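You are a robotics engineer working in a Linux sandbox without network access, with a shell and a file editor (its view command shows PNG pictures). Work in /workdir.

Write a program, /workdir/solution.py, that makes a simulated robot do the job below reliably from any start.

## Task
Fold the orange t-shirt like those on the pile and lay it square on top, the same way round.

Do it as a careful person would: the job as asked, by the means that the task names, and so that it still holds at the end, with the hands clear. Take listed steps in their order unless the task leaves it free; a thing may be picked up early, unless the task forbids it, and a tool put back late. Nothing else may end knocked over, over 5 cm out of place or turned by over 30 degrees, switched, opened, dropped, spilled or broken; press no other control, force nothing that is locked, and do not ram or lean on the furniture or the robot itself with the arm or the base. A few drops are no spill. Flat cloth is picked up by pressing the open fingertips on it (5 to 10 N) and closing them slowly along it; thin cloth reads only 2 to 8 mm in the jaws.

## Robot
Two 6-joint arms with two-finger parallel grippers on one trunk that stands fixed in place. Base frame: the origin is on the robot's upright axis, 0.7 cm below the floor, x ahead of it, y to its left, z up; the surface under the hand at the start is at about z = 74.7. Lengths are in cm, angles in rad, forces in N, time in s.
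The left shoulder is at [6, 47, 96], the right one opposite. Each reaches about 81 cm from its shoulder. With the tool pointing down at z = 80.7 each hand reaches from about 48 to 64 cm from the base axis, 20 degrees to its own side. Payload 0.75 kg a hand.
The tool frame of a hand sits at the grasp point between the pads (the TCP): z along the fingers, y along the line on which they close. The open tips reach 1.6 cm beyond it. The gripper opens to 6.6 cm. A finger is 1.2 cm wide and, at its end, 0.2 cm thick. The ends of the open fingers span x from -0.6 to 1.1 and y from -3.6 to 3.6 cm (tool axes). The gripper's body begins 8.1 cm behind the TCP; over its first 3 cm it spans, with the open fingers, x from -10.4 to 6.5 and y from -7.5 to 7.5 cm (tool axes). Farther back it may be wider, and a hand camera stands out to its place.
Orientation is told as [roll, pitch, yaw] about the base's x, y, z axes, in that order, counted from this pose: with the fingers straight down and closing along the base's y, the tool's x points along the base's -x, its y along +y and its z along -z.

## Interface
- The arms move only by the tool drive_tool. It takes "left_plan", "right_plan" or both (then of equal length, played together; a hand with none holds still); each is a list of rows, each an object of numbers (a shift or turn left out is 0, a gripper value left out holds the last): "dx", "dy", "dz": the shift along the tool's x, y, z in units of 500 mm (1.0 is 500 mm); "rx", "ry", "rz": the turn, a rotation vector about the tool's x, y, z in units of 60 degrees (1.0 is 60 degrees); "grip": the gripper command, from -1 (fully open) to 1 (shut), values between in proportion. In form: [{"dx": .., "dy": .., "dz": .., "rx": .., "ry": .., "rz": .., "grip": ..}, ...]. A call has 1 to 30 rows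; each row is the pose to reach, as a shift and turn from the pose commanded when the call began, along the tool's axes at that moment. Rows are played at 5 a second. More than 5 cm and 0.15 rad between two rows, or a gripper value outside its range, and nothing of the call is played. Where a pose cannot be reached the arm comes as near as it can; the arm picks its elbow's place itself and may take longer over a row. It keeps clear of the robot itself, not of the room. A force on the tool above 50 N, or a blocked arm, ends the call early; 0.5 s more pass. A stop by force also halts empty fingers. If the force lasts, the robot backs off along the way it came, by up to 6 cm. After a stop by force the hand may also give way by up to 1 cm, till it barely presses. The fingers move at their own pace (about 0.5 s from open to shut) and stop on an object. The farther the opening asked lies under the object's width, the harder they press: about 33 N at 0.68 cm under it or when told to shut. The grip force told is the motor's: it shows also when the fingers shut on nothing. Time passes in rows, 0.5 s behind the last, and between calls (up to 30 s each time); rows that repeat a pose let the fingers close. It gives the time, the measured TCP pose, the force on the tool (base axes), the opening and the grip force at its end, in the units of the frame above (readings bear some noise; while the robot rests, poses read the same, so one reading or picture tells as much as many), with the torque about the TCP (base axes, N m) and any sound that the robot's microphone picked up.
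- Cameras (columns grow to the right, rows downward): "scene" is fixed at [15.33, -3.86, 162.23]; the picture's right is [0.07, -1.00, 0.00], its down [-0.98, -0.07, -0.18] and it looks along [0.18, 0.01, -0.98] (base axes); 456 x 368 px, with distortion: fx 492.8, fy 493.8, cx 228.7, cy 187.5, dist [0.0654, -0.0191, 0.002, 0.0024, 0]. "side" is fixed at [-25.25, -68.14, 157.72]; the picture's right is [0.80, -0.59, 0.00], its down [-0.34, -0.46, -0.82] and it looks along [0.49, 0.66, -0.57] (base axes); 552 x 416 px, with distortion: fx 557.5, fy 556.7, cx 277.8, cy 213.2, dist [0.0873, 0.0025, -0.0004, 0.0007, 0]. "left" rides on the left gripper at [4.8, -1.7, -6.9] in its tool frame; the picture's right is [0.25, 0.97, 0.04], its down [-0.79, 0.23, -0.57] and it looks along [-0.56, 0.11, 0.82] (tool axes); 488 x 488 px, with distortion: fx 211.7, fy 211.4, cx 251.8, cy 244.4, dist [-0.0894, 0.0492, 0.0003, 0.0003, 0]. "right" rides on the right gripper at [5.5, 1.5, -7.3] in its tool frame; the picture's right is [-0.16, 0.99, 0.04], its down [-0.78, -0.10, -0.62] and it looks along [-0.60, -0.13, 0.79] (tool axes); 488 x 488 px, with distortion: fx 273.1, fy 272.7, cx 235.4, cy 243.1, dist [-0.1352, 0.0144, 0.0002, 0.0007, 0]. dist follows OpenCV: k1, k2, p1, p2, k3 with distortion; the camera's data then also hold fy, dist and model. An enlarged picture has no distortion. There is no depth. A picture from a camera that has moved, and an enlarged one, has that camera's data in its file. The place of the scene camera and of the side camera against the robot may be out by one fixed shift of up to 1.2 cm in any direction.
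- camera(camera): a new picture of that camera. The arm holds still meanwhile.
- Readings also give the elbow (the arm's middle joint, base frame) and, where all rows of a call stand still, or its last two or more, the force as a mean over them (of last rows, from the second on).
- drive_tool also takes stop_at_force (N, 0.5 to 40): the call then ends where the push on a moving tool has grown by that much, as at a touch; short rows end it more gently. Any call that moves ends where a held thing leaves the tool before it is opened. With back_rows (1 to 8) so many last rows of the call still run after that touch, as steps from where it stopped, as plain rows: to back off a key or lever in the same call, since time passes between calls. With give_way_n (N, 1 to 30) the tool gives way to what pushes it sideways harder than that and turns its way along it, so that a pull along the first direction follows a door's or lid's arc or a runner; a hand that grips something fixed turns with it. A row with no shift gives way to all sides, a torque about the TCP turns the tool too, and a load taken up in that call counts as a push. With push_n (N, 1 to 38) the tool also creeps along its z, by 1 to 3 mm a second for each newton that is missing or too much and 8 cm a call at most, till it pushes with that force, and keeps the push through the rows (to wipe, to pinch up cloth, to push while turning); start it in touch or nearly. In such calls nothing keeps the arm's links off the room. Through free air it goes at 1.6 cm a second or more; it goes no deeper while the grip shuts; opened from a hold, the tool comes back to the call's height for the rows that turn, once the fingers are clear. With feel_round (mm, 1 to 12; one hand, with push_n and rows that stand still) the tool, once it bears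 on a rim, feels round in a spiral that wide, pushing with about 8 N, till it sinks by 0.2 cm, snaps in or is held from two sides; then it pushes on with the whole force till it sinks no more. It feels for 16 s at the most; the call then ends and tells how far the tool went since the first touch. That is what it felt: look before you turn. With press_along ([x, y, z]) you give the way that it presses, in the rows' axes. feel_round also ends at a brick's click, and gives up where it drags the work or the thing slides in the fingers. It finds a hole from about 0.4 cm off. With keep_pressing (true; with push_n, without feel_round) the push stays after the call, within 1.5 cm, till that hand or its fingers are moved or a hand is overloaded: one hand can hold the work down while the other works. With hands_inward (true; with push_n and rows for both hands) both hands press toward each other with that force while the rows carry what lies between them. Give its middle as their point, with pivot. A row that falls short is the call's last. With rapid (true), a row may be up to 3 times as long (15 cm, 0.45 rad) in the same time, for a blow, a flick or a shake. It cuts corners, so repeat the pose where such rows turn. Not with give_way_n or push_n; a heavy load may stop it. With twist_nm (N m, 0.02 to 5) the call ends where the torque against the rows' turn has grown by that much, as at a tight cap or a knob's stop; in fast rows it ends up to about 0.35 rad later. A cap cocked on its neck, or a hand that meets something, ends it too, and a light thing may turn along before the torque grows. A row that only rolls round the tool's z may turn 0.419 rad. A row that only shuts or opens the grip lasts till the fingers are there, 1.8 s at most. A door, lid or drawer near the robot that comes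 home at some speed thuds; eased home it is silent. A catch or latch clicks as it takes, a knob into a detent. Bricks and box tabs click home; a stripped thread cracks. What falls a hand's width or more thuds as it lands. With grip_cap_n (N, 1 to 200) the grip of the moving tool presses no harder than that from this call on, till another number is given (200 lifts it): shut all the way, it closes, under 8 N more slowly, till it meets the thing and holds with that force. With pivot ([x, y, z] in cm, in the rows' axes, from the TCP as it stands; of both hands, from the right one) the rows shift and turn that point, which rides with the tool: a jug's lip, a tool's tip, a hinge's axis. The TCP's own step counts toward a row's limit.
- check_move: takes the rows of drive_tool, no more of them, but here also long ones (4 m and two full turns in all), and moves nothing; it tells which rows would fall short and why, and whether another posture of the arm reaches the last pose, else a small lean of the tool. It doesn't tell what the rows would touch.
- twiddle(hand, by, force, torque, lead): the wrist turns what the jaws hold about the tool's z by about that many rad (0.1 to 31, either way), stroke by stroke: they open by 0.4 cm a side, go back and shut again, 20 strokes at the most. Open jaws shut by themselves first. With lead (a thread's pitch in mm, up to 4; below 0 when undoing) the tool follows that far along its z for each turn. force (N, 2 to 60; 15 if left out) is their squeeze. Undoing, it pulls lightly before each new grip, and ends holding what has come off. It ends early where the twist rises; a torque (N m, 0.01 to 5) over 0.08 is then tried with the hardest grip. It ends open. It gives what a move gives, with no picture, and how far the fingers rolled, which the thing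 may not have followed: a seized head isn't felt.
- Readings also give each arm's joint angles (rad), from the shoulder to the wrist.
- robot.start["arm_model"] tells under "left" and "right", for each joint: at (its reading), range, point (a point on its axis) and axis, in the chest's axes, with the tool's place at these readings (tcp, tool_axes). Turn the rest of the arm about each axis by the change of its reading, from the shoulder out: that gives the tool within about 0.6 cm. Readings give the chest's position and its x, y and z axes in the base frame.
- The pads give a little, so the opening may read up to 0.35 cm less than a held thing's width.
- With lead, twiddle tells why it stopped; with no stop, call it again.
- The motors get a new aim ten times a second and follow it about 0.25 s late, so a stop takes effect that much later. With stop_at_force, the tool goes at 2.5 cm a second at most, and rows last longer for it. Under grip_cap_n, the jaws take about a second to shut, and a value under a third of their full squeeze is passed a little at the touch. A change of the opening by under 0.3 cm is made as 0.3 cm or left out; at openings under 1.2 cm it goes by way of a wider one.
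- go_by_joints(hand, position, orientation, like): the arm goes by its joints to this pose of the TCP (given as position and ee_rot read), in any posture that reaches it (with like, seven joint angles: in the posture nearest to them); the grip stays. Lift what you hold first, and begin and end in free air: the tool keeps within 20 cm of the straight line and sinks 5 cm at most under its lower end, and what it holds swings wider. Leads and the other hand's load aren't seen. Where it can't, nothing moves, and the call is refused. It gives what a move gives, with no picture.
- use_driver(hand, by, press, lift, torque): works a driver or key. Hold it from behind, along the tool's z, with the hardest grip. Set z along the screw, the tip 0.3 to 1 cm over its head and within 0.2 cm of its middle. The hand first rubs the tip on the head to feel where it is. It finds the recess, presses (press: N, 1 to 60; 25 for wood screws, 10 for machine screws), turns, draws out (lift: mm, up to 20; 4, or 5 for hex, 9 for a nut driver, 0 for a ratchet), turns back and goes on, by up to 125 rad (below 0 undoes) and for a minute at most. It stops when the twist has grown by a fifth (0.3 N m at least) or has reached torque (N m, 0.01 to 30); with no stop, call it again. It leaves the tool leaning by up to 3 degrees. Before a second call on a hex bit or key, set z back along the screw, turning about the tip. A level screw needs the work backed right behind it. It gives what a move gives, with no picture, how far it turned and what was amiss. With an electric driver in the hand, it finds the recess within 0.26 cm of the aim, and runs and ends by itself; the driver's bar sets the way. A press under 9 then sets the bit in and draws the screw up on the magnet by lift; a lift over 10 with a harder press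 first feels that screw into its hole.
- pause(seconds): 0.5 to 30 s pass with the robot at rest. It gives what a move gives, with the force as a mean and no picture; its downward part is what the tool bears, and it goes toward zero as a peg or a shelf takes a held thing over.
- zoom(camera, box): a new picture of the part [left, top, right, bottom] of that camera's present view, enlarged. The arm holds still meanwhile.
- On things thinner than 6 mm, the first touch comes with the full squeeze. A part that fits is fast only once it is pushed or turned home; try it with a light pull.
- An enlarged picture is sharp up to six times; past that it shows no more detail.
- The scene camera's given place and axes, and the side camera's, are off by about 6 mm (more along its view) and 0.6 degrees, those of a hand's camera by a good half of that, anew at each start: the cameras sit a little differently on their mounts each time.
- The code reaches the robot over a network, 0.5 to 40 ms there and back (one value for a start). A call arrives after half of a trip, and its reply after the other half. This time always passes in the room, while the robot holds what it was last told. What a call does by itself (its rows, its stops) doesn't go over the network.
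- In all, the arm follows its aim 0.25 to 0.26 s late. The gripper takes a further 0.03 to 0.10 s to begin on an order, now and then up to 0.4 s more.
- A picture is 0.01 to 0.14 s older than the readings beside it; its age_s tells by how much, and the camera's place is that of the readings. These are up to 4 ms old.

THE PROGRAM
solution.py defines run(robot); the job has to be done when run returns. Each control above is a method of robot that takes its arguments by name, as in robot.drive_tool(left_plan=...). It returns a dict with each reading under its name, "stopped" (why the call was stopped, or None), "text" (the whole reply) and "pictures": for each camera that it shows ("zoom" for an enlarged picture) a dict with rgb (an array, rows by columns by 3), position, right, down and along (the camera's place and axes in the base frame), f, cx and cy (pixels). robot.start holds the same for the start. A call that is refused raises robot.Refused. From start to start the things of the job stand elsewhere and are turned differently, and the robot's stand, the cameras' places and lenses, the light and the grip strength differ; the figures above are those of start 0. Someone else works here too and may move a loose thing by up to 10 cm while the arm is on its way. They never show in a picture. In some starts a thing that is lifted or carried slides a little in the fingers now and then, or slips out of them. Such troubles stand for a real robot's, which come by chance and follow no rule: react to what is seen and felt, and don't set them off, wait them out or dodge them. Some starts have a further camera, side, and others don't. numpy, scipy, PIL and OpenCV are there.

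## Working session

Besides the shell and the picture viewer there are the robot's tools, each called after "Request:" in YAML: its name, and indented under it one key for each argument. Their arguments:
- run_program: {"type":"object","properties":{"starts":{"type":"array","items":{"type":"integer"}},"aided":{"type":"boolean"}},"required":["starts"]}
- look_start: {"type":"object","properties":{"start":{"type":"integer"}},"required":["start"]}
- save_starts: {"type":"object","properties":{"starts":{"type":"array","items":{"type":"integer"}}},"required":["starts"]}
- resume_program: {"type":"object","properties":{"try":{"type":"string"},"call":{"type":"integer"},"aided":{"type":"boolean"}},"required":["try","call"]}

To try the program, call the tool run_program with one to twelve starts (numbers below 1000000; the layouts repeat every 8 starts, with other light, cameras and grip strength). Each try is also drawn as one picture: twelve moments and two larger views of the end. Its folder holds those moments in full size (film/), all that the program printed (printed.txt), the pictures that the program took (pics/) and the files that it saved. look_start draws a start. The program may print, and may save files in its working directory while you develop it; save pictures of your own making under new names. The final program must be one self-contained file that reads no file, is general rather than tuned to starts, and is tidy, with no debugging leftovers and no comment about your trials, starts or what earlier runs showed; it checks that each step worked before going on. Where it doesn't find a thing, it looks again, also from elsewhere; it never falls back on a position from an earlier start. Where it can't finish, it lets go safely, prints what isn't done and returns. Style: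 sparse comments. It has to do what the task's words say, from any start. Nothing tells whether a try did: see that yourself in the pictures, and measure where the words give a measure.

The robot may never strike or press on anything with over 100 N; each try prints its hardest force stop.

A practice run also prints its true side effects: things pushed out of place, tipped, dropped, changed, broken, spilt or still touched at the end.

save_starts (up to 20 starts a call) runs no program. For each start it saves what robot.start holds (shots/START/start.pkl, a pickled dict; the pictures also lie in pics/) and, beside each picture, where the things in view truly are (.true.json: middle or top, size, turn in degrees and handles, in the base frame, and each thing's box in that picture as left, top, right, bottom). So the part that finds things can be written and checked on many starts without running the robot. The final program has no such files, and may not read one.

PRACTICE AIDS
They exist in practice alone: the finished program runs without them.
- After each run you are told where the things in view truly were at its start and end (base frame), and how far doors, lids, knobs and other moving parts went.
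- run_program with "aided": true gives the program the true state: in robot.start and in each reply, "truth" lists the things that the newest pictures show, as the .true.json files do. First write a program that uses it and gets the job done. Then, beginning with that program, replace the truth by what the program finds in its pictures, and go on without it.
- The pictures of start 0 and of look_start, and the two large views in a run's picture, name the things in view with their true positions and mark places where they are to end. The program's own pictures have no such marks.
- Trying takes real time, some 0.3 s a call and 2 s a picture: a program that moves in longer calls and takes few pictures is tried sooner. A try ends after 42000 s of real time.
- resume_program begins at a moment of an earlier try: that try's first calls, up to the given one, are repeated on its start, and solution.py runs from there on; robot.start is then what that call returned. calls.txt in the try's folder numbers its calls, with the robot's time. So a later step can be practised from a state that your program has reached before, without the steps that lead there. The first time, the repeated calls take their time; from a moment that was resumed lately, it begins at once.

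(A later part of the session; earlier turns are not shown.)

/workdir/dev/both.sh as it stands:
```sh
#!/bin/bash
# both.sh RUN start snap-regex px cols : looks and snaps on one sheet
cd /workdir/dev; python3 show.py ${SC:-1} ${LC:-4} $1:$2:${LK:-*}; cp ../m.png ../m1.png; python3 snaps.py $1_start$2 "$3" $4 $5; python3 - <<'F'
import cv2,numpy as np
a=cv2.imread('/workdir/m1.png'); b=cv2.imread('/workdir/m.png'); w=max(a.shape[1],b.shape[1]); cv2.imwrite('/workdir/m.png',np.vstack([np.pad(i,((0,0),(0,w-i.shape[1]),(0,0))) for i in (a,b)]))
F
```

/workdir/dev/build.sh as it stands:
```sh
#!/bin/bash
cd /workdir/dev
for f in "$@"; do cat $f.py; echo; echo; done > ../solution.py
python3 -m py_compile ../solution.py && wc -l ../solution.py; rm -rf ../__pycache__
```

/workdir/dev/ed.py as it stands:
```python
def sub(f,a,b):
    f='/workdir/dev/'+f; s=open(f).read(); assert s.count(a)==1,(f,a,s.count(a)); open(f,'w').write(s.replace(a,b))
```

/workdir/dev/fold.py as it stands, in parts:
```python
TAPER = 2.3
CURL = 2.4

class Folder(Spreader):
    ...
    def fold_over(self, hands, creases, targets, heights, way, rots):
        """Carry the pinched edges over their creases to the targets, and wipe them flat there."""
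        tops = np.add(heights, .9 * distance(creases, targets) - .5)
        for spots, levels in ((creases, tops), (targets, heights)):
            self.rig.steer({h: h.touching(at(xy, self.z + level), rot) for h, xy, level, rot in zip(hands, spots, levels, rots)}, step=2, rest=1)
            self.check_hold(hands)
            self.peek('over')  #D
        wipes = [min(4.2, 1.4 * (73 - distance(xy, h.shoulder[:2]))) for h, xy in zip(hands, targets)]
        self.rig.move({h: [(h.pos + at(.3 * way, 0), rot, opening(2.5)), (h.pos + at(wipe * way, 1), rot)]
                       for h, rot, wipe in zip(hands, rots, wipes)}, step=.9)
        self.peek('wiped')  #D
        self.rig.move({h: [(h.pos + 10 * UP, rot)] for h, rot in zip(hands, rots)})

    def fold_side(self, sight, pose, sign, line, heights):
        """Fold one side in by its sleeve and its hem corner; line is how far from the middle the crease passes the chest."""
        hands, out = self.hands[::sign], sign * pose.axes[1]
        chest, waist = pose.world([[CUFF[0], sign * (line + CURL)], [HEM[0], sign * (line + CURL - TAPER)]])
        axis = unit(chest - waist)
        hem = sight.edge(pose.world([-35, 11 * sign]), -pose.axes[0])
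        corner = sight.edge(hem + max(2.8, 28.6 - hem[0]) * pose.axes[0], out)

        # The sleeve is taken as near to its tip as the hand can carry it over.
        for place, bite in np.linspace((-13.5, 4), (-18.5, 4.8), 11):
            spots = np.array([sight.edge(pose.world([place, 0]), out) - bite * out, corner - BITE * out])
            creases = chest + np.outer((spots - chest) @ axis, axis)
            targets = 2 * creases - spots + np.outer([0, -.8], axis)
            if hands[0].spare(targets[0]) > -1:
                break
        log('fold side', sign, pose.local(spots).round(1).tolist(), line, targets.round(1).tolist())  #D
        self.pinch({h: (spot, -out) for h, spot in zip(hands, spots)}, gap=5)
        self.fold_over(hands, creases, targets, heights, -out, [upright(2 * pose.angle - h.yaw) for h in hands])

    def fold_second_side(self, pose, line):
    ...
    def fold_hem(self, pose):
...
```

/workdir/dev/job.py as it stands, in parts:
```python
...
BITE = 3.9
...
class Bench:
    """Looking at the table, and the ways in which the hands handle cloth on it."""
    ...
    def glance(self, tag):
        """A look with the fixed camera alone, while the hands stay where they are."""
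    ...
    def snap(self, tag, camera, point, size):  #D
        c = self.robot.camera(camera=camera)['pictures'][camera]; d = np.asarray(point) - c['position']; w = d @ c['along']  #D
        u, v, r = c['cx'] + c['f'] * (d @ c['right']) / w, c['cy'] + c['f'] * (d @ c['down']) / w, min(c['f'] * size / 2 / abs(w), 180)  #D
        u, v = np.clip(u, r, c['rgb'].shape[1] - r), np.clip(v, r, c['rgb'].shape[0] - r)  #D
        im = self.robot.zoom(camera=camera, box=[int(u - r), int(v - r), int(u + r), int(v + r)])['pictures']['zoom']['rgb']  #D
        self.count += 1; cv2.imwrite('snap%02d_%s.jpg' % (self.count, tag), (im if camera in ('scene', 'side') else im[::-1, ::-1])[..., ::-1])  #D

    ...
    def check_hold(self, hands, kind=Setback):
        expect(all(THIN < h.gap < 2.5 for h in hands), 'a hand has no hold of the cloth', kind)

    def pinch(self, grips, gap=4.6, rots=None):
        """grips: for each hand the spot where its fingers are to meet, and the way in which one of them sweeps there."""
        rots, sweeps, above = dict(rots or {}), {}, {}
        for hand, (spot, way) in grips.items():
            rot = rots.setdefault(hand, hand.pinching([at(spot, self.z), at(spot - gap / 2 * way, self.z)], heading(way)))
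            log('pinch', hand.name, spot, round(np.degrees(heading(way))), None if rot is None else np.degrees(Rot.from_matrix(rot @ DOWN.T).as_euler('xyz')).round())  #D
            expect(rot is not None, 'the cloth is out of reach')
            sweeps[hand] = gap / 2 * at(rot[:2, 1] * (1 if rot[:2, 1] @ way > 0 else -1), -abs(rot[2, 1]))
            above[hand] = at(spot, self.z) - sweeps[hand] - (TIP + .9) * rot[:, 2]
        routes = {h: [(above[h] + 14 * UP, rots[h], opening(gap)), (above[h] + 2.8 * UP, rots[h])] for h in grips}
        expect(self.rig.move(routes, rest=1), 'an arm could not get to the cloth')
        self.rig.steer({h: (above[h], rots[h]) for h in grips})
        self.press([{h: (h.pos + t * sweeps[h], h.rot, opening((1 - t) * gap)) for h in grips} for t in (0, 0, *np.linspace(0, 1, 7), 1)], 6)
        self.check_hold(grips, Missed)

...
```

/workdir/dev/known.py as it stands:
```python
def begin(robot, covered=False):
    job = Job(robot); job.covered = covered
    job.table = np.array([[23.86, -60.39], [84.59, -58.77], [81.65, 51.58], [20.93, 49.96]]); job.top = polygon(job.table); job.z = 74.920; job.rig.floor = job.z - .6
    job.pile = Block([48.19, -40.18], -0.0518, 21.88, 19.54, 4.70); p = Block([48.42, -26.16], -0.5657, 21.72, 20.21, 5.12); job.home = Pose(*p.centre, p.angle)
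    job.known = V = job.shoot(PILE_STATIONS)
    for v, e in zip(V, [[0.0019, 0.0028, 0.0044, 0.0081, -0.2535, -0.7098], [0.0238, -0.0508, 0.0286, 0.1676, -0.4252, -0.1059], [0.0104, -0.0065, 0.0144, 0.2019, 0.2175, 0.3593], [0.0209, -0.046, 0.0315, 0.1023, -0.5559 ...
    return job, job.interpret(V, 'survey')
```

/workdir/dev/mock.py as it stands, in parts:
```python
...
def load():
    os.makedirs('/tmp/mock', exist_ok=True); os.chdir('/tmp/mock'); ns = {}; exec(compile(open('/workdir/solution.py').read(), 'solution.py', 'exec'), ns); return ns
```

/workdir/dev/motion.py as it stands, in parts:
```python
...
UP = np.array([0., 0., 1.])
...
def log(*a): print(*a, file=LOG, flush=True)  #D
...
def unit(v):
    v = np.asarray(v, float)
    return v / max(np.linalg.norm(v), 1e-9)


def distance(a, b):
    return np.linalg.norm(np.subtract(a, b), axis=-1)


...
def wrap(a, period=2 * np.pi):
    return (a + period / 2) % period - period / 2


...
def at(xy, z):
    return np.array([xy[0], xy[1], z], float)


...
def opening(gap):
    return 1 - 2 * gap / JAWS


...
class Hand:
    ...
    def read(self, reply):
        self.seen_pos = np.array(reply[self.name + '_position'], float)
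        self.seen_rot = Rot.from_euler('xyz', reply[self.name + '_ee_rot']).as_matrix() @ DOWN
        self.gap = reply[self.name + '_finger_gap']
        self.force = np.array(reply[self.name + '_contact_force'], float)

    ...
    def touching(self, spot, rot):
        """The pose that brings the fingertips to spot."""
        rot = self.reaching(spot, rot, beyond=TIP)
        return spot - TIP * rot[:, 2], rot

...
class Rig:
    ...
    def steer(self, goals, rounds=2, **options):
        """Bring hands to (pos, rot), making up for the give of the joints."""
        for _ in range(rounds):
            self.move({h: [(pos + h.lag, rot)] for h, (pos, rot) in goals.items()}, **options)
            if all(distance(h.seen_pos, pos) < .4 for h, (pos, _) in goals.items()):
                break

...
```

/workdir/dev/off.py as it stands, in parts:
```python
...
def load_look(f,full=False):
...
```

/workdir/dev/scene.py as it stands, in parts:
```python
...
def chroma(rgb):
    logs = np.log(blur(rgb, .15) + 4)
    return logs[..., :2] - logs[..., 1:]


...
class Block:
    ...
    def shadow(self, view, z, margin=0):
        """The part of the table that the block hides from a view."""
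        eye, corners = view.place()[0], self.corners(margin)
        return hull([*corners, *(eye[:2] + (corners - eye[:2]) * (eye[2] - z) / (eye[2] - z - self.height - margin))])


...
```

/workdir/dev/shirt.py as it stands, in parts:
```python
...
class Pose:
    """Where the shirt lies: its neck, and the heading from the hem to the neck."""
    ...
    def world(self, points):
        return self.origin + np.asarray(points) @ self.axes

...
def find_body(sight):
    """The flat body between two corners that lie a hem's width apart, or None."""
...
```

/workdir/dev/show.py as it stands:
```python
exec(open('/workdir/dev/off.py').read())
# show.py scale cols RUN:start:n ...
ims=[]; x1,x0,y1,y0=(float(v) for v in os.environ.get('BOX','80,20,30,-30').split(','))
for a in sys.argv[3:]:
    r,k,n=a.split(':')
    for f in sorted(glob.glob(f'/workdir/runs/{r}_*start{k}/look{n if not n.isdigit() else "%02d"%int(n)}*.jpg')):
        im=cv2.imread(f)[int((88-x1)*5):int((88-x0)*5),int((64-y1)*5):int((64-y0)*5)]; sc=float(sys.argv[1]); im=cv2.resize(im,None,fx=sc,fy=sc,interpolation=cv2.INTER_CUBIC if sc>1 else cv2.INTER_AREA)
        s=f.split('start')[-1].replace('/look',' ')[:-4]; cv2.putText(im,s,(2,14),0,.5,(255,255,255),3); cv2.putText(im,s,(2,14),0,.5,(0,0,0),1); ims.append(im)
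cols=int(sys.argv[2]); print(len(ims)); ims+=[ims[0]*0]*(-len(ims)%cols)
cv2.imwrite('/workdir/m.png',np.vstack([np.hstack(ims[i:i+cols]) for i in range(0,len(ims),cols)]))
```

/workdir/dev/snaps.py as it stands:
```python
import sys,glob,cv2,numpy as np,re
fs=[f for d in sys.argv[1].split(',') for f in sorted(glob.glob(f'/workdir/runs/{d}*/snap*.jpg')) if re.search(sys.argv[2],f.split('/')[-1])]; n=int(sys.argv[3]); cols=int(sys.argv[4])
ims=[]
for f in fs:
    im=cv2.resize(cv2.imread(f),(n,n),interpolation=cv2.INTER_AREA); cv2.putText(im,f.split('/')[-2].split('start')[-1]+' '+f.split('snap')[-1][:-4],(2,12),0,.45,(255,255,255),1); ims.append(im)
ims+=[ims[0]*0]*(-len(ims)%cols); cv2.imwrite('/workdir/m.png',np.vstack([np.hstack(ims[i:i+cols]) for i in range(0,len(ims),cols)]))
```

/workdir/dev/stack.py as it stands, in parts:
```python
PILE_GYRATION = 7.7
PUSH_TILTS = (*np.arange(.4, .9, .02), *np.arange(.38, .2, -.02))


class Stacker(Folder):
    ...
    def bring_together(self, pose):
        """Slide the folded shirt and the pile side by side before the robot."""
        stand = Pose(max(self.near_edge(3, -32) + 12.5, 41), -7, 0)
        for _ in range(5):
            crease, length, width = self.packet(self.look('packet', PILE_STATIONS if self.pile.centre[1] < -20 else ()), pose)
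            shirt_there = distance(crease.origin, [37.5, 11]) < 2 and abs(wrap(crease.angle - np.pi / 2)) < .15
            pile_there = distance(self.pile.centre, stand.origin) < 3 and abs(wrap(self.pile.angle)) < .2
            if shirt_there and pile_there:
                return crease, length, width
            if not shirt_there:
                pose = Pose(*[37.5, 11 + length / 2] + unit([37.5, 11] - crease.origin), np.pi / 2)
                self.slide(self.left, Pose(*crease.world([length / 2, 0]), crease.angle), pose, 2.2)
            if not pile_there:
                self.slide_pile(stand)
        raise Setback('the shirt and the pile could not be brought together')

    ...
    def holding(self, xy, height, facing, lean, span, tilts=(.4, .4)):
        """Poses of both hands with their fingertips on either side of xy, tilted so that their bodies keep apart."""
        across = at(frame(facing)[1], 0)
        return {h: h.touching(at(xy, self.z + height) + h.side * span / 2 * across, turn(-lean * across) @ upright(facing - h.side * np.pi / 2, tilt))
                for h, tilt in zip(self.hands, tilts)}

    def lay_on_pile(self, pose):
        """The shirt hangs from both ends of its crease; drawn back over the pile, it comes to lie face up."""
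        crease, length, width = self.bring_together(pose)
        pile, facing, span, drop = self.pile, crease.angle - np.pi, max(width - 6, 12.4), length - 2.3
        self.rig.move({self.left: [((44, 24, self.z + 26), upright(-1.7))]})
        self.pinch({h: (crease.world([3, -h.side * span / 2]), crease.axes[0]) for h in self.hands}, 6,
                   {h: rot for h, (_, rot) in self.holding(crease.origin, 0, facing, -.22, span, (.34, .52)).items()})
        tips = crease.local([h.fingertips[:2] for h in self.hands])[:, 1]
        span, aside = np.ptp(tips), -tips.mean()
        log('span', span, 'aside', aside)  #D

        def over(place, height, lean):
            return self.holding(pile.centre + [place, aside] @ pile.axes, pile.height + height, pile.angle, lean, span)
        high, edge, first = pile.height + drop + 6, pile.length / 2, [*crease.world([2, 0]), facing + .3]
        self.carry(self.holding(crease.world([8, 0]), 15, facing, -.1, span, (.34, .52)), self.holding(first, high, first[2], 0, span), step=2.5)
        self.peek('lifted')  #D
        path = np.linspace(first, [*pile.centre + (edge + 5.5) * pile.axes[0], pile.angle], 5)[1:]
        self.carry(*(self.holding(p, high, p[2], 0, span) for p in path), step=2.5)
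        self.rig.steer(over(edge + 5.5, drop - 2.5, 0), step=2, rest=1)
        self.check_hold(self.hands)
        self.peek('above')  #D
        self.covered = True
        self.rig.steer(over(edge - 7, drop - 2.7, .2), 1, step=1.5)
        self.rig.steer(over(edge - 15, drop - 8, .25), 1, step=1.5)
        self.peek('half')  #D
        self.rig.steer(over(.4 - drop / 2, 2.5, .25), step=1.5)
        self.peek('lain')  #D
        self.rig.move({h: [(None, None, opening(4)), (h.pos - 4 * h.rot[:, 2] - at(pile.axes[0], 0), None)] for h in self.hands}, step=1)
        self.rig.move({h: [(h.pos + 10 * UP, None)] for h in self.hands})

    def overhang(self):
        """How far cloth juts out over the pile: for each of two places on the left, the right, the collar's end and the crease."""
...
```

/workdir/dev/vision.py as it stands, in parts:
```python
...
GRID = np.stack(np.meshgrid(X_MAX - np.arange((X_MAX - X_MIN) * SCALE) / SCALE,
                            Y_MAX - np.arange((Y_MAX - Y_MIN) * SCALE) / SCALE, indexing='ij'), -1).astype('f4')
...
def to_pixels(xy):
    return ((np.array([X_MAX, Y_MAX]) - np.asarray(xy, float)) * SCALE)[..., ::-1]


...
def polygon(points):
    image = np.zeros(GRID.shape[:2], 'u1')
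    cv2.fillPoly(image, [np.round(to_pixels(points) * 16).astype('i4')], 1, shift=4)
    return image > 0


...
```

View /workdir/m.png

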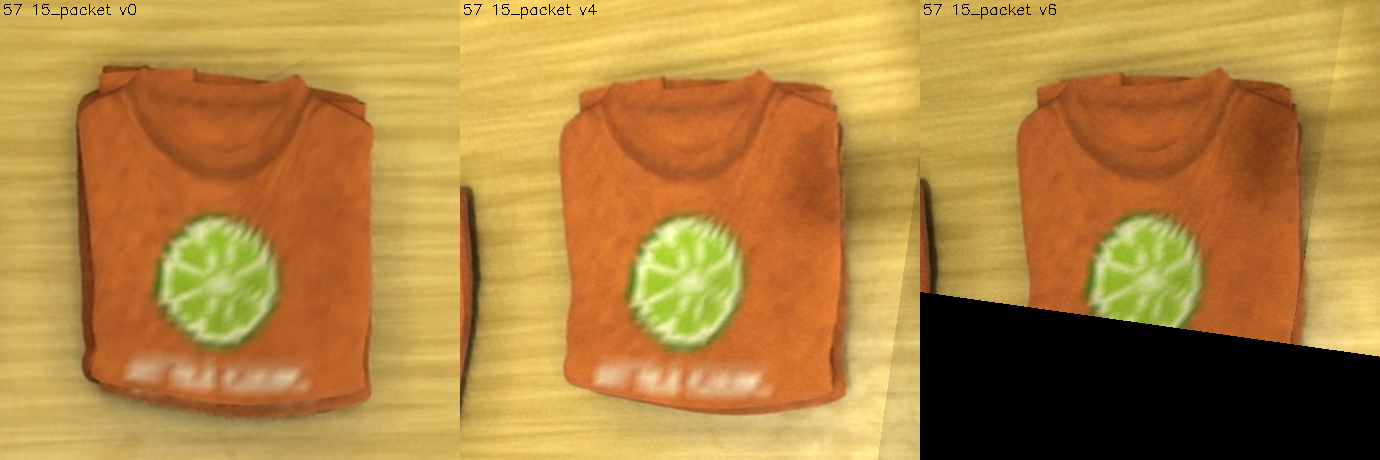

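```bash
cd /workdir/dev; for r in 023 024 025 026 027 028; do echo $r; grep -hE '^LOOK .* (packet|top)|^span|^pinch' ../runs/${r}_*/log.txt | cut -c1-170 | tail -5;  grep -A2 -hE '^span' ../runs/${r}_*/log.txt | tail -2 | cut -c1-120; done; ls ../runs/027*/ | grep snap; python3 snaps.py 027,038 'lifted|above|half|lain' 340 4
```

```text
023
LOOK 15 top area 0 [[63.8, -13.9, 81.0], [52.2, -19.8, 80.2], [60.5, -16.1, 84.0], [61.8, -26.3, 82.4]] [62.7, -18.7, 79.9] 0.2 real 1331
024
LOOK 13 top area 86 [[62.8, -20.9, 74.3], [61.8, -28.0, 75.3], [60.8, -19.8, 77.4], [54.2, -31.1, 79.5]] [65.7, -22.1, 74.4] 0.22 real 627
025
pinch left [44.05 12.99] 91 [ -10.  -14. -176.]
pinch right [30.65 12.84] 91 [ 14. -28.  -6.]
LOOK 18 top area 32 [[54.9, -2.2, 81.3], [53.3, -15.9, 80.7], [47.8, -6.3, 81.3], [46.6, -16.2, 80.4]] [55.5, -11.0, 80.2] 0.26 real 619
LOOK 23 top area 82 [[62.2, -10.1, 81.5], [62.1, -24.3, 79.1], [55.8, -15.6, 80.7], [55.6, -25.5, 79.8]] [63.8, -19.3, 79.1] 0.26 real 748
026
pinch left [43.61 13.87] 90 [ -12.  -17. -176.]
pinch right [31.21 13.81] 90 [ 14. -29.  -7.]
span 11.695477426382318 aside 0.23025553048511327
  l t382.9 (48s) cmd [ 43.4  15.  108.3] err [-0.3 -0.1 -2.5] F [-2.6  0.6 -3.3] gap 0.62 
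  r t382.9 (48s) cmd [ 31.   10.4 108. ] err [-0.   0.3 -3.8] F [-0.6 -0.5 -4. ] gap 0.66 
027
pinch left [43.59 13.79] 90 [ -12.  -17. -176.]
pinch right [31.19 13.79] 90 [ 14. -29.  -7.]
span 11.94318274877659 aside 0.24106780031884734
LOOK 11 top area 0 [[51.9, -1.3, 81.1], [51.9, -12.4, 80.6], [44.4, -3.1, 81.2], [44.3, -13.9, 80.3]] [53.0, -6.5, 80.4] 0.25 real 493
  l t393.3 (39s) cmd [ 43.5  14.9 107.6] err [-0.4 -0.  -2.5] F [-4.2  3.5 -4.1] gap 0.59 
  r t393.3 (39s) cmd [ 30.9  10.4 107.4] err [ 0.3  0.4 -3.6] F [-0.6 -0.7 -4.7] gap 0.66 
028
span 50.5 reached 49.3
span 54.0 reached 52.0
span 57.5 reached 54.1
pinch left [51.11 -0.24] 149 [  0. -34. -76.]
pinch right [ 29.57 -15.15] 69 [  0.   0. -21.]
  l t467.6 (38s) cmd [29.9 36.6 76.7] err [ 0.4 -0.1  0.5] F [ 2.8 -2.  -1.2] gap 0.36 
  r t467.6 (38s) cmd [ 29.9 -16.6  76.7] err [ 0.   0.3 -0.6] F [0.5 2.3 1.7] gap 0.23 
snap03_lifted.jpg
snap04_lifted.jpg
snap05_above.jpg
snap06_above.jpg
snap07_half.jpg
snap08_half.jpg
snap09_lain.jpg
snap10_lain.jpg
snap12_end.jpg
snap13_end.jpg
snap14_pushed.jpg
snap15_pushed.jpg
snap17_pushed.jpg
snap18_pushed.jpg
snap20_back.jpg
```

View /workdir/m.png

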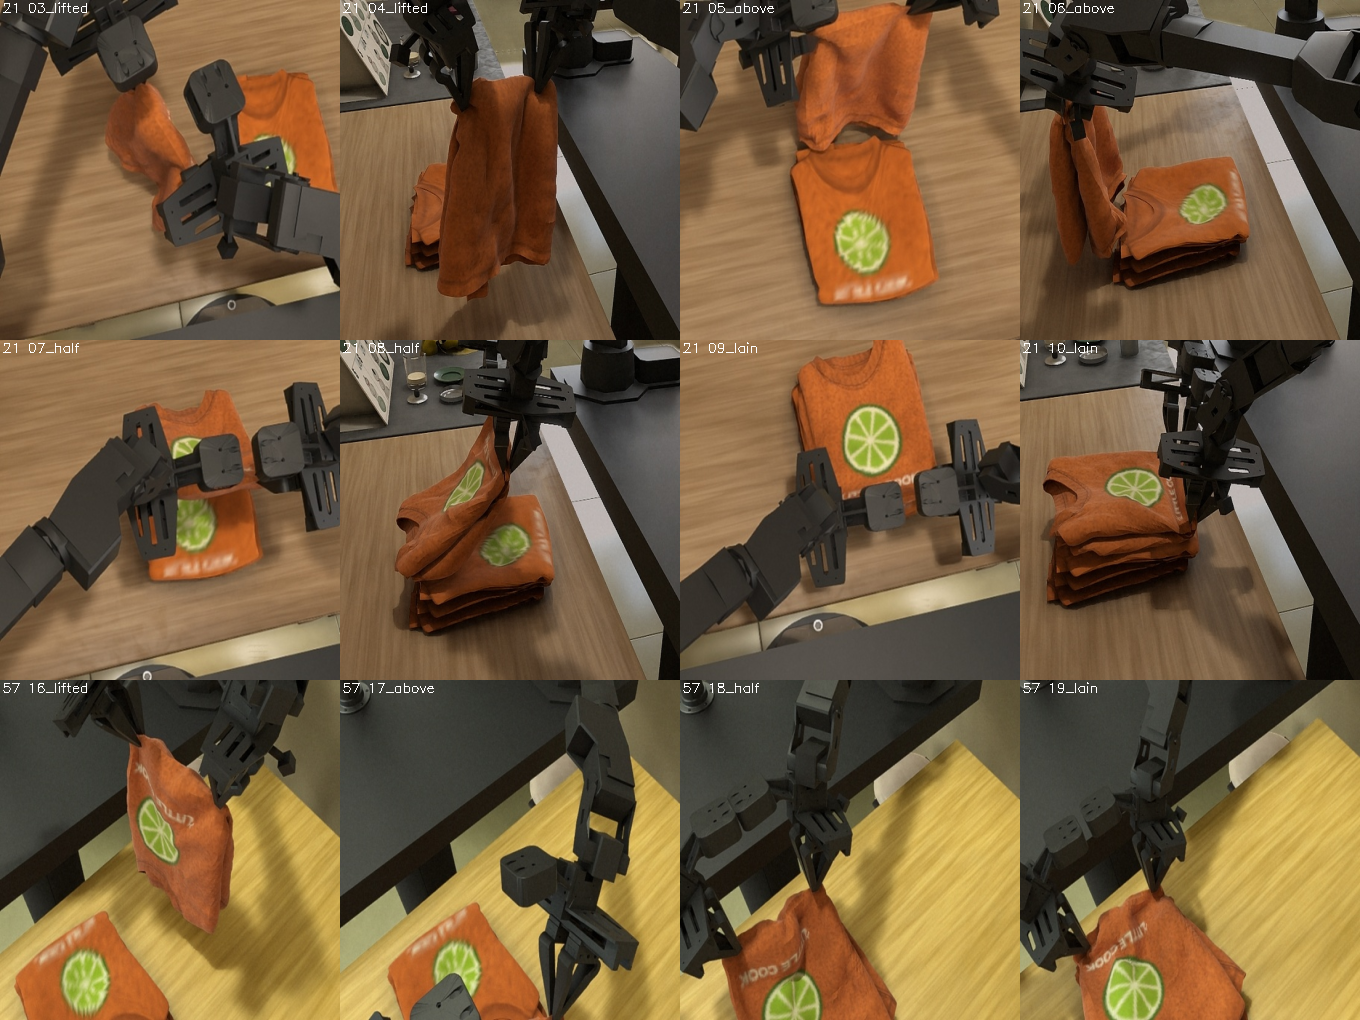

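```bash
cd /workdir/dev; python3 - <<'E'
import sys; sys.path.insert(0,'/workdir/dev')
from ed import sub
sub('job.py',"""        routes = {h: [(above[h] + 14 * UP, rots[h], opening(gap)), (above[h] + 2.8 * UP, rots[h])] for h in grips}
""","""
        # Coming from behind takes up the joints' friction before the sweep begins.
        behind = {h: above[h] - 2 * unit(at(sweeps[h], 0)) for h in grips}
        routes = {h: [(behind[h] + 14 * UP, rots[h], opening(gap)), (behind[h] + 3.3 * UP, rots[h])] for h in grips}
""")
sub('fold.py',"""        tops = np.add(heights, .9 * distance(creases, targets) - .5)
        for spots, levels in ((creases, tops), (targets, heights)):
            self.rig.steer({h: h.touching(at(xy, self.z + level), rot) for h, xy, level, rot in zip(hands, spots, levels, rots)}, step=2, rest=1)
            self.check_hold(hands)
            self.peek('over')  #D
        wipes = [min(4.2,""","""        tops = np.add(heights, np.maximum(.85 * distance(creases, targets) - 2, 2))
        for spots, levels, rounds in ((creases - way, tops, 2), (targets - 2 * way, np.add(heights, -.3), 1), (targets, heights, 1)):
            self.rig.steer({h: h.touching(at(xy, self.z + level), rot) for h, xy, level, rot in zip(hands, spots, levels, rots)}, rounds, step=2)
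            self.check_hold(hands)
            log('over', [(h.fingertips - at(xy, self.z)).round(1).tolist() for h, xy in zip(hands, spots)])  #D
        self.peek('over')  #D
        wipes = [min(5.5,""")
sub('fold.py',"TAPER = 2.3\nCURL = 2.4","TAPER = 2.6\nCURL = 1.8")
sub('fold.py',"corner - BITE * out","corner - 3.5 * out")
sub('stack.py',"[37.5, 11]) < 2","CREASE_PLACE) < 2")
sub('stack.py',"Pose(*[37.5, 11 + length / 2] + unit([37.5, 11] - crease.origin), np.pi / 2)","Pose(*CREASE_PLACE + [0, length / 2] + unit(CREASE_PLACE - crease.origin), np.pi / 2 + .1 * wrap(np.pi / 2 - crease.angle))")
sub('stack.py',"PILE_GYRATION = 7.7\n","PILE_GYRATION = 7.7\nCREASE_PLACE = np.array([37.5, 10.5])\n")
sub('stack.py',"crease.world([3, -h.side * span / 2])","crease.world([3.2, -h.side * span / 2])")
sub('stack.py',"self.holding(crease.origin, 0, facing, -.22,","self.holding(crease.world([4, 0]), 0, facing, -.22,")
E
cat > exp.py <<'E'
def main(robot):
    job, sight = begin(robot)
    def peek(tag):
        if tag == 'slid': return
        job.glance(tag)
        if tag in ('over', 'wiped'): job.snap(tag, 'left', job.left.fingertips, 18); job.snap(tag, 'right', job.right.fingertips, 18)
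        else: Bench.peek(job, tag, True)
    job.peek = peek
    body = find_body(sight); line = job.pile.width / 2 - .3
    job.fold_side(sight, body.pose, 1, line, (2, 1.9))
    pose = job.fold_second_side(body.pose, line)
    pose = job.fold_hem(pose)
    job.lay_on_pile(pose)
    job.overhang()
E
./build.sh motion vision scene shirt job unfold fold stack main known shim exp
```

```text
1455 ../solution.py
```

Request:
resume_program:
  try: "035_start57"
  call: 269
  aided: true

```text
start 57: the program ran to its end; ended at 330 s after 76 calls; force stops 0; side effects: tee pile was pushed out of place; picture: runs/039_start57/film.png
truly, at the start (base frame, cm): orange t-shirt middle [43.9, 1.9, 77.3], its own corners (two of the hem, then the upper outer ends) [[42.5, -13.1, 75.9], [45.7, -8.1, 75.0], [44.4, -4.9, 74.8], [36.4, 12.9, 74.8]], the middle of its top edge [54.6, 3.9, 75.9], 23% lying open; folded orange t-shirt middle [48.4, -26.4, 79.7]; folded orange t-shirt middle [48.0, -26.9, 77.6]; folded orange t-shirt middle [48.8, -26.6, 75.7]
truly, at the end (base frame, cm): orange t-shirt middle [51.4, -1.1, 75.5], its own corners (two of the hem, then the upper outer ends) [[26.7, -14.8, 74.9], [30.2, 2.4, 76.3], [61.3, 7.9, 77.7], [65.7, -16.7, 74.9]], the middle of its top edge [72.3, 2.6, 75.0], 68% lying open
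^^^^^^^^^^^^^^^^^^^^^^^^^
  File "solution.py", line 740, in expect
    raise kind(trouble)
<run_path>.Setback: the first side is not folded straight
```

```bash
cd /workdir/dev; grep -v '^  [lr] t' ../runs/039_start57/log.txt | cut -c1-230 | grep -v slabs| tail -n +3; BOX=78,18,27,-23 SC=.78 LC=7 ./both.sh 039 57 . 225 6
```

```text
LOOK 1 survey area 1616 [[27.2, -14.9, 75.0], [26.2, 15.5, 75.7], [60.3, 19.4, 74.8], [66.1, -16.7, 74.9]] [72.2, 2.8, 75.0] 0.89 real 16
fold side 1 [[-13.5, 17.2], [-43.9, 12.9]] 9.481001582722008 [[60.7, 6.9], [29.3, 5.0]]
pinch left [59.31 18.53] -88 [ 0. -5.  2.]
pinch right [29.1  13.05] -88 [  0. -26.  42.]
over [[-0.4, -0.5, 4.8], [0.3, -0.0, 4.3]]
over [[0.6, 0.2, 3.8], [-0.1, 0.6, 2.6]]
over [[0.0, 0.2, 1.8], [-0.3, -0.4, 0.7]]
LOOK 2 over area 950 [[26.7, -14.8, 74.9], [29.2, 4.7, 76.0], [62.2, 8.6, 77.2], [65.7, -16.7, 74.9]] [72.2, 2.6, 74.9] 0.68 real 115
LOOK 5 wiped area 844 [[26.7, -14.8, 74.9], [30.2, 2.4, 76.3], [61.3, 7.9, 77.7], [65.7, -16.7, 74.9]] [72.3, 2.6, 75.0] 0.68 real 141
LOOK 8 half area 1228 [[26.7, -14.8, 74.9], [30.2, 2.4, 76.3], [61.3, 7.9, 77.7], [65.7, -16.7, 74.9]] [72.3, 2.6, 75.0] 0.68 real 160
half [73.64  2.27] 2.274271644299622 edge [ 6.9  7.4  7.9  8.2  8.6  8.9  9.   9.   8.6  9.1  9.9 11.1 12. ] fit 1.0 False
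Traceback (most recent call last):
  File "solution.py", line 1434, in run
    try: main(Shim(robot))
         ~~~~^^^^^^^^^^^^^
  File "solution.py", line 1450, in main
    pose = job.fold_second_side(body.pose, line)
  File "solution.py", line 1116, in fold_second_side
    expect(5.5 < edge.min() and edge.max() < 12, 'the first side is not folded straight')
    ~~~~~~^^^^^^^^^^^^^^^^^^^^^^^^^^^^^^^^^^^^^^^^^^^^^^^^^^^^^^^^^^^^^^^^^^^^^^^^^^^^^^^
  File "solution.py", line 740, in expect
    raise kind(trouble)
<run_path>.Setback: the first side is not folded straight

real 160.06362795829773
4
```

View /workdir/m.png

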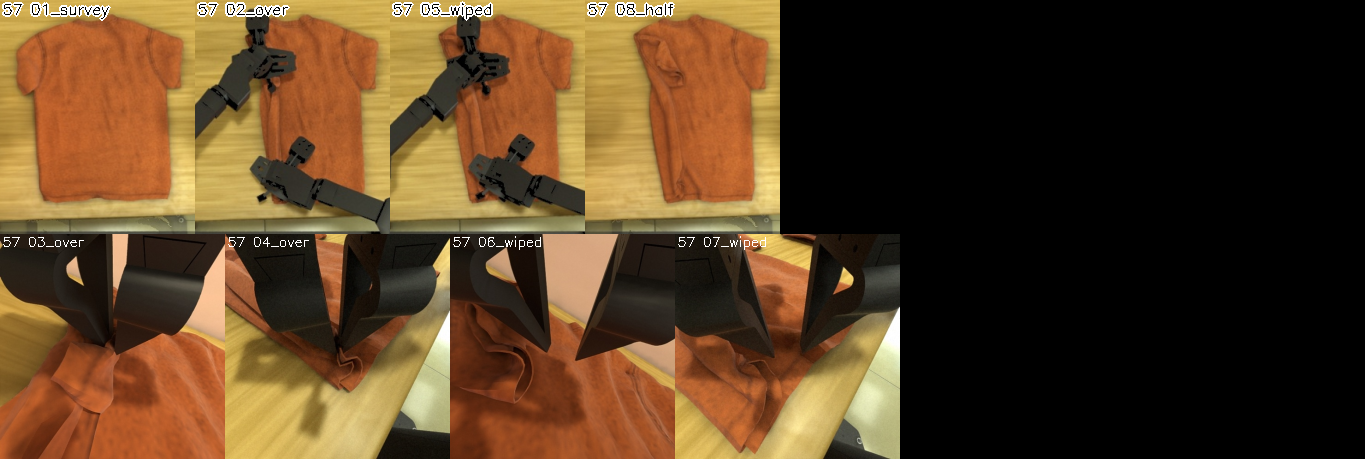

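```bash
cd /workdir/dev; cat t_lay.py; cat mock.py | head -90; cat > /tmp/c.py <<'E'
exec(open('/workdir/dev/off.py').read())
s,d=load_look('/workdir/runs/035_start50/look06_open.pkl',True)
for p in ([24,24],[24.5,28],[25,14],[32,20],[30,40]):
    c,r=to_pixels(p).astype(int); print(p,[(v.rgb[r,c].round().tolist(),int(v.cloth[r,c]),int(v.clear[r,c])) for v in s.views if v.seen[r,c]])
for f in sorted(glob.glob('/workdir/runs/035_start*/look01*.pkl')): print(f[-22:-18],pickle.load(open(f,'rb'))['table'].round().tolist())
E
python3 /tmp/c.py
```

```text
exec(open('/workdir/dev/off.py').read()); sys.path.insert(0,'/workdir/dev')
from ik import ik
st=pickle.load(open('/workdir/shots/0/start.pkl','rb')); L,R=Hand('left',st),Hand('right',st)
z=74.
for px,py,a in ((42,-3,0),(42,-3,-.2)):
  for name,h,roll,tilts in (('L+',L,1,(-.3,-.12,0)),('L-',L,-1,(.3,.4)),('R',R,1,(.3,.4,.5))):
    for tilt in tilts:
        out=[]
        for place,height,lean in ((13.75,30,0),(13.75,24,0),(5,23,.1),(-1,18,.2),(-6,8.5,.2),(-6,8.5,.3),(-6,8.5,.45)):
            A=frame(a); across=at(A[1],0); tips=at(np.array([px,py])+place*A[0],z+height)+h.side*7.1*across
            r0=turn(-lean*across)@upright(a+roll*np.pi/2,tilt); r=h.reaching(tips-TIP*r0[:,2],r0); q=ik(h.name,tips-TIP*r[:,2],r)
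            out.append('%4.1f/%4.1f/%4.1f(%.1f)'%(*q[3:],Rot.from_matrix(r@r0.T).magnitude()))
        print(a,name,'%5.2f'%tilt,*out)
for cx,cy in ((37,12),(38,13),(39,14)):
  for name,h,yaw,tilt,lean in (('L-',L,-np.pi,.3,.2),('L-',L,-np.pi,.25,.15),('L+',L,0,-.12,.3),('R',R,0,.5,.3),('R',R,0,.55,.2)):
    r=turn([lean,0,0])@upright(yaw,tilt); print(cx,cy,name,tilt,lean,[round(h.stretch(np.array([cx+6.7*h.side,cy+d,z])-TIP*r[:,2],r),1) for d in (0,3)], ik(h.name,np.array([cx+6.7*h.side,cy+3,z])-TIP*r[:,2],r))
"""Kinematic stand-in for the robot: only for catching Python errors and refused rows."""
import pickle, numpy as np, cv2, os, sys
from scipy.spatial.transform import Rotation as Rot
DOWN = np.diag([-1., 1., -1.])
sys.path.insert(0,'/workdir/dev'); from ik import ik, LIM
import traceback
def where(): return [f'{f.name}:{f.lineno}' for f in traceback.extract_stack() if f.filename=='solution.py' and f.name not in ('play','move','carry','run','main','steer')]
class Refused(Exception): pass
class Mock:
    Refused = Refused
    def __init__(self, k=0):
        self.start = pickle.load(open(f'/workdir/shots/{k}/start.pkl', 'rb')); s = self.start
        self.z = 74.2; self.clock = 0
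        self.pose = {h: [np.array(s[h + '_position']), Rot.from_euler('xyz', s[h + '_ee_rot']).as_matrix() @ DOWN, -1.] for h in ('left', 'right')}
        self.mount = {}; self.q = {h: ik(h, *self.pose[h][:2]) for h in self.pose}; self.said = set()
        for h in self.pose:
            p, R, _ = self.pose[h]; c = s['pictures'][h]
            self.mount[h] = {k: R.T @ (np.array(c[k]) - (p if k == 'position' else 0)) for k in ('position', 'right', 'down', 'along')}
        rng = np.random.default_rng(0); n = cv2.GaussianBlur(rng.normal(size=(1200, 1800)).astype('f4'), (0, 0), 9, sigmaY=2.); n /= n.std()
        self.wood = (np.array([200, 170, 120]) * (1 + .05 * n[..., None])).astype('f4')
        self.wood[~self.poly([[22, -60], [80, -60], [80, 48], [22, 48]])] = 60
        self.pile = np.array([48., -36]), .4
        self.shapes = []; self.tee = None; self.on_release = lambda: None
    def say(self, *a):
        k = (a[0], a[1], str(where()))
        if k not in self.said: self.said.add(k); print(*a, where())
    def px(self, p): return ((np.array([110, 90]) - np.asarray(p, float)) * 10)[..., ::-1]
    def poly(self, p):
        m = np.zeros((1200, 1800), 'u1'); cv2.fillPoly(m, [self.px(p).astype('i4')], 1); return m > 0
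    def reply(self, **kw):
        r = dict(stopped=None, text='', clock=self.clock); r.update(kw)
        for h, (p, R, g) in self.pose.items():
            q = p.copy(); q[2] = max(q[2], self.z + 1.6 * -R[2, 2])
            r.update({h + '_position': q.tolist(), h + '_ee_rot': Rot.from_matrix(R @ DOWN.T).as_euler('xyz').tolist(), h + '_finger_gap': max(.4, 3.3 * (1 - g)), h + '_contact_force': [0, 0, 0]})
        return r
    def drive_tool(self, left_plan=None, right_plan=None, **o):
        stopped = None; released = False
        if left_plan and right_plan: assert len(left_plan) == len(right_plan)
        for h, plan in (('left', left_plan), ('right', right_plan)):
            if not plan: continue
            assert 1 <= len(plan) <= 30
            p0, R0, g0 = self.pose[h]; sh = np.array([6, 47 if h == 'left' else -47, 96]); k = 3 if o.get('rapid') else 1
            for row in plan:
                p = p0 + R0 @ np.array([row['dx'], row['dy'], row['dz']]) * 50; R = R0 @ Rot.from_rotvec(np.array([row['rx'], row['ry'], row['rz']]) * np.pi / 3).as_matrix()
                assert np.linalg.norm(p - self.pose[h][0]) <= 5 * k and Rot.from_matrix(R.T @ self.pose[h][1]).magnitude() <= .15 * k and abs(row['grip']) <= 1, (h, p, self.pose[h][0], Rot.from_matrix(R.T @ self.pose[h][1]).magnitude())
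                if np.linalg.norm(p - 20 * R[:, 2] - sh) > 60.2: self.say('out of reach', h, p)
                q = ik(h, p, R, self.q[h]); bad = (q < LIM[:, 0] + .02) | (q > LIM[:, 1] - [0, 0, 0, .1, .05, .1]) | (abs(q) > 2.95)
                if bad[[0, 1, 3, 4, 5]].any(): self.say('limit', h, np.flatnonzero(bad) + 1, p.round(), q.round(2))
                if abs(q[4]) < .2: self.say('singular', h, p.round(), q.round(2))
                if abs(q - self.q[h]).max() > .6: self.say('fast', h, p.round(), q.round(2))
                self.q[h] = q
                self.pose[h] = [p, R, row['grip']]
                if o.get('stop_at_force') and p[2] < self.z + 1.6: stopped = 'force'; break
            released |= g0 > .9 and self.pose[h][2] < .5
        self.clock += len(left_plan or right_plan) * .2 + .5
        if released: self.on_release()
        return self.reply(stopped=stopped)
    def go_by_joints(self, hand, position, orientation):
        self.pose[hand][:2] = np.array(position), Rot.from_euler('xyz', orientation).as_matrix() @ DOWN; self.q[hand] = ik(hand, *self.pose[hand][:2]); return self.reply()
    def zoom(self, camera, box):
        c = dict(self.start['pictures'][camera])
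        if camera in self.pose:
            p, R, _ = self.pose[camera]; c.update({k: R @ v + (p if k == 'position' else 0) for k, v in self.mount[camera].items()})
        w, h = 2 * (box[2] - box[0]), 2 * (box[3] - box[1]); f, cx, cy = 2 * c['f'], 2 * (c['cx'] - box[0]), 2 * (c['cy'] - box[1])
        u, v = np.meshgrid(np.arange(w), np.arange(h)); d = ((u - cx) / f)[..., None] * np.array(c['right']) + ((v - cy) / f)[..., None] * np.array(c['down']) + np.array(c['along']); e = np.array(c['position'])
        def hit(z): return e[:2] + d[..., :2] * ((z - e[2]) / np.minimum(d[..., 2], -.01))[..., None]
        tex = self.wood.copy()
        for pts, col in self.shapes: tex[self.poly(pts)] = col
        q = self.px(hit(self.z)).astype('f4'); rgb = cv2.remap(tex, q[..., 0], q[..., 1], cv2.INTER_LINEAR, borderValue=(60, 60, 60))
        ce, a = self.pile; A = np.array([[np.cos(a), np.sin(a)], [-np.sin(a), np.cos(a)]])
        for hh in (0, 1.4, 2.8, 4.2, 5.6):
            l = (hit(self.z + hh) - ce) @ A.T; rgb[(abs(l) < [10.8, 9.7]).all(-1)] = (200, 105, 45)
        rgb[np.linalg.norm(l - [-3.6, 0], axis=-1) < 4.3] = (160, 200, 80)
        out = dict(rgb=rgb.clip(0, 255).astype('u1'), f=f, cx=cx, cy=cy, **{k: c[k] for k in ('position', 'right', 'down', 'along')})
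        return self.reply(pictures={'zoom': out}, truth=[self.tee] if self.tee else [])
    def camera(self, camera):
        r = self.zoom(camera, [0, 0, 244, 244]); r['pictures'][camera] = r['pictures']['zoom']; return r
ORANGE = (200, 105, 45)
HALF = np.array([[0, 5.5], [-3.5, 15], [-9, 23.5], [-17, 19], [-15, 15.5], [-43, 16]]); FLAT = np.vstack([HALF, HALF[::-1] * [1, -1]])
DIAG = np.vstack([HALF, [[-15, -16], [-9, -23.5], [-3.5, -15], [0, -5.5]]])
def place(p, xy, a): return np.array(p) @ np.array([[np.cos(a), np.sin(a)], [-np.sin(a), np.cos(a)]]) + xy
def load():
    os.makedirs('/tmp/mock', exist_ok=True); os.chdir('/tmp/mock'); ns = {}; exec(compile(open('/workdir/solution.py').read(), 'solution.py', 'exec'), ns); return ns
[24, 24] [([122.0, 124.0, 95.0], 1, 0), ([105.0, 96.0, 71.0], 0, 0), ([107.0, 100.0, 74.0], 0, 0)]
[24.5, 28] [([115.0, 116.0, 90.0], 1, 0), ([120.0, 110.0, 83.0], 0, 0), ([102.0, 95.0, 70.0], 0, 0)]
[25, 14] [([130.0, 133.0, 107.0], 1, 0), ([55.0, 51.0, 46.0], 0, 0), ([32.0, 28.0, 23.0], 0, 0)]
[32, 20] [([132.0, 78.0, 39.0], 1, 0), ([142.0, 75.0, 32.0], 1, 0), ([156.0, 84.0, 37.0], 1, 0), ([126.0, 66.0, 29.0], 1, 0)]
[30, 40] [([160.0, 134.0, 87.0], 0, 1), ([125.0, 93.0, 55.0], 0, 1), ([142.0, 105.0, 63.0], 0, 1), ([115.0, 85.0, 49.0], 0, 1)]
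rt48 [[21.0, -69.0], [79.0, -66.0], [72.0, 44.0], [14.0, 40.0]]
rt49 [[24.0, -61.0], [78.0, -59.0], [75.0, 52.0], [20.0, 50.0]]
rt50 [[26.0, -55.0], [74.0, -56.0], [76.0, 54.0], [28.0, 55.0]]
rt51 [[10.0, -68.0], [71.0, -75.0], [84.0, 35.0], [23.0, 43.0]]
rt52 [[18.0, -69.0], [78.0, -76.0], [89.0, 34.0], [29.0, 40.0]]
rt53 [[22.0, -57.0], [82.0, -57.0], [81.0, 52.0], [21.0, 51.0]]
rt54 [[31.0, -66.0], [81.0, -59.0], [66.0, 48.0], [17.0, 42.0]]
rt55 [[13.0, -66.0], [74.0, -70.0], [81.0, 40.0], [20.0, 44.0]]
rt56 [[20.0, -69.0], [77.0, -65.0], [71.0, 43.0], [14.0, 39.0]]
rt57 [[24.0, -60.0], [85.0, -59.0], [82.0, 52.0], [21.0, 50.0]]
rt58 [[26.0, -56.0], [78.0, -57.0], [81.0, 53.0], [29.0, 54.0]]
rt61 [[22.0, -57.0], [70.0, -57.0], [70.0, 52.0], [21.0, 51.0]]
```

```bash
cd /workdir/dev; cat > /tmp/d.py <<'E'
exec(open('/workdir/dev/off.py').read())
for f in sorted(glob.glob('/workdir/runs/035_start*/look01*.pkl'))[:9]:
    s,d=load_look(f,True); out=[]
    for v in (s.views[0],s.views[-2]):
        t=chroma(v.rgb); m=v.print&polygon(d['pile'].shadow(v,d['z'])); g=v.seen&(GRID[...,0]<17)&(abs(GRID[...,1])<30)&(v.rgb.max(2)>40)
        out+=['lime',np.percentile(t[m],[20,50],axis=0).T.ravel() if m.any() else None,'grey',np.percentile(t[g],[50,90],axis=0).T.ravel() if g.any() else None]
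    print(f[-20:-18],*out)
E
python3 /tmp/d.py
```

```text
48 lime None grey [ 0.02  0.02 -0.04 -0.03] lime [-0.16 -0.08  0.46  0.7 ] grey None
49 lime None grey [0.12 0.22 0.04 0.25] lime [-0.12 -0.03  0.56  0.8 ] grey None
50 lime None grey [-0.04 -0.03  0.    0.02] lime None grey None
51 lime None grey [0.11 0.25 0.04 0.34] lime [-0.07 -0.01  0.38  0.55] grey None
52 lime [-0.08 -0.02  0.5   0.68] grey [0.08 0.1  0.04 0.05] lime [-0.1  -0.03  0.44  0.63] grey None
53 lime [-0.12 -0.04  0.43  0.64] grey [0.03 0.04 0.05 0.06] lime [-0.1  -0.04  0.53  0.74] grey None
54 lime None grey [0.18 0.21 0.24 0.29] lime [-0.08 -0.04  0.54  0.81] grey None
55 lime None grey [0.08 0.09 0.02 0.04] lime [-0.08 -0.02  0.42  0.6 ] grey None
56 lime [-0.15 -0.09  0.59  0.81] grey [0.01 0.03 0.11 0.13] lime [-0.17 -0.1   0.57  0.8 ] grey None
```

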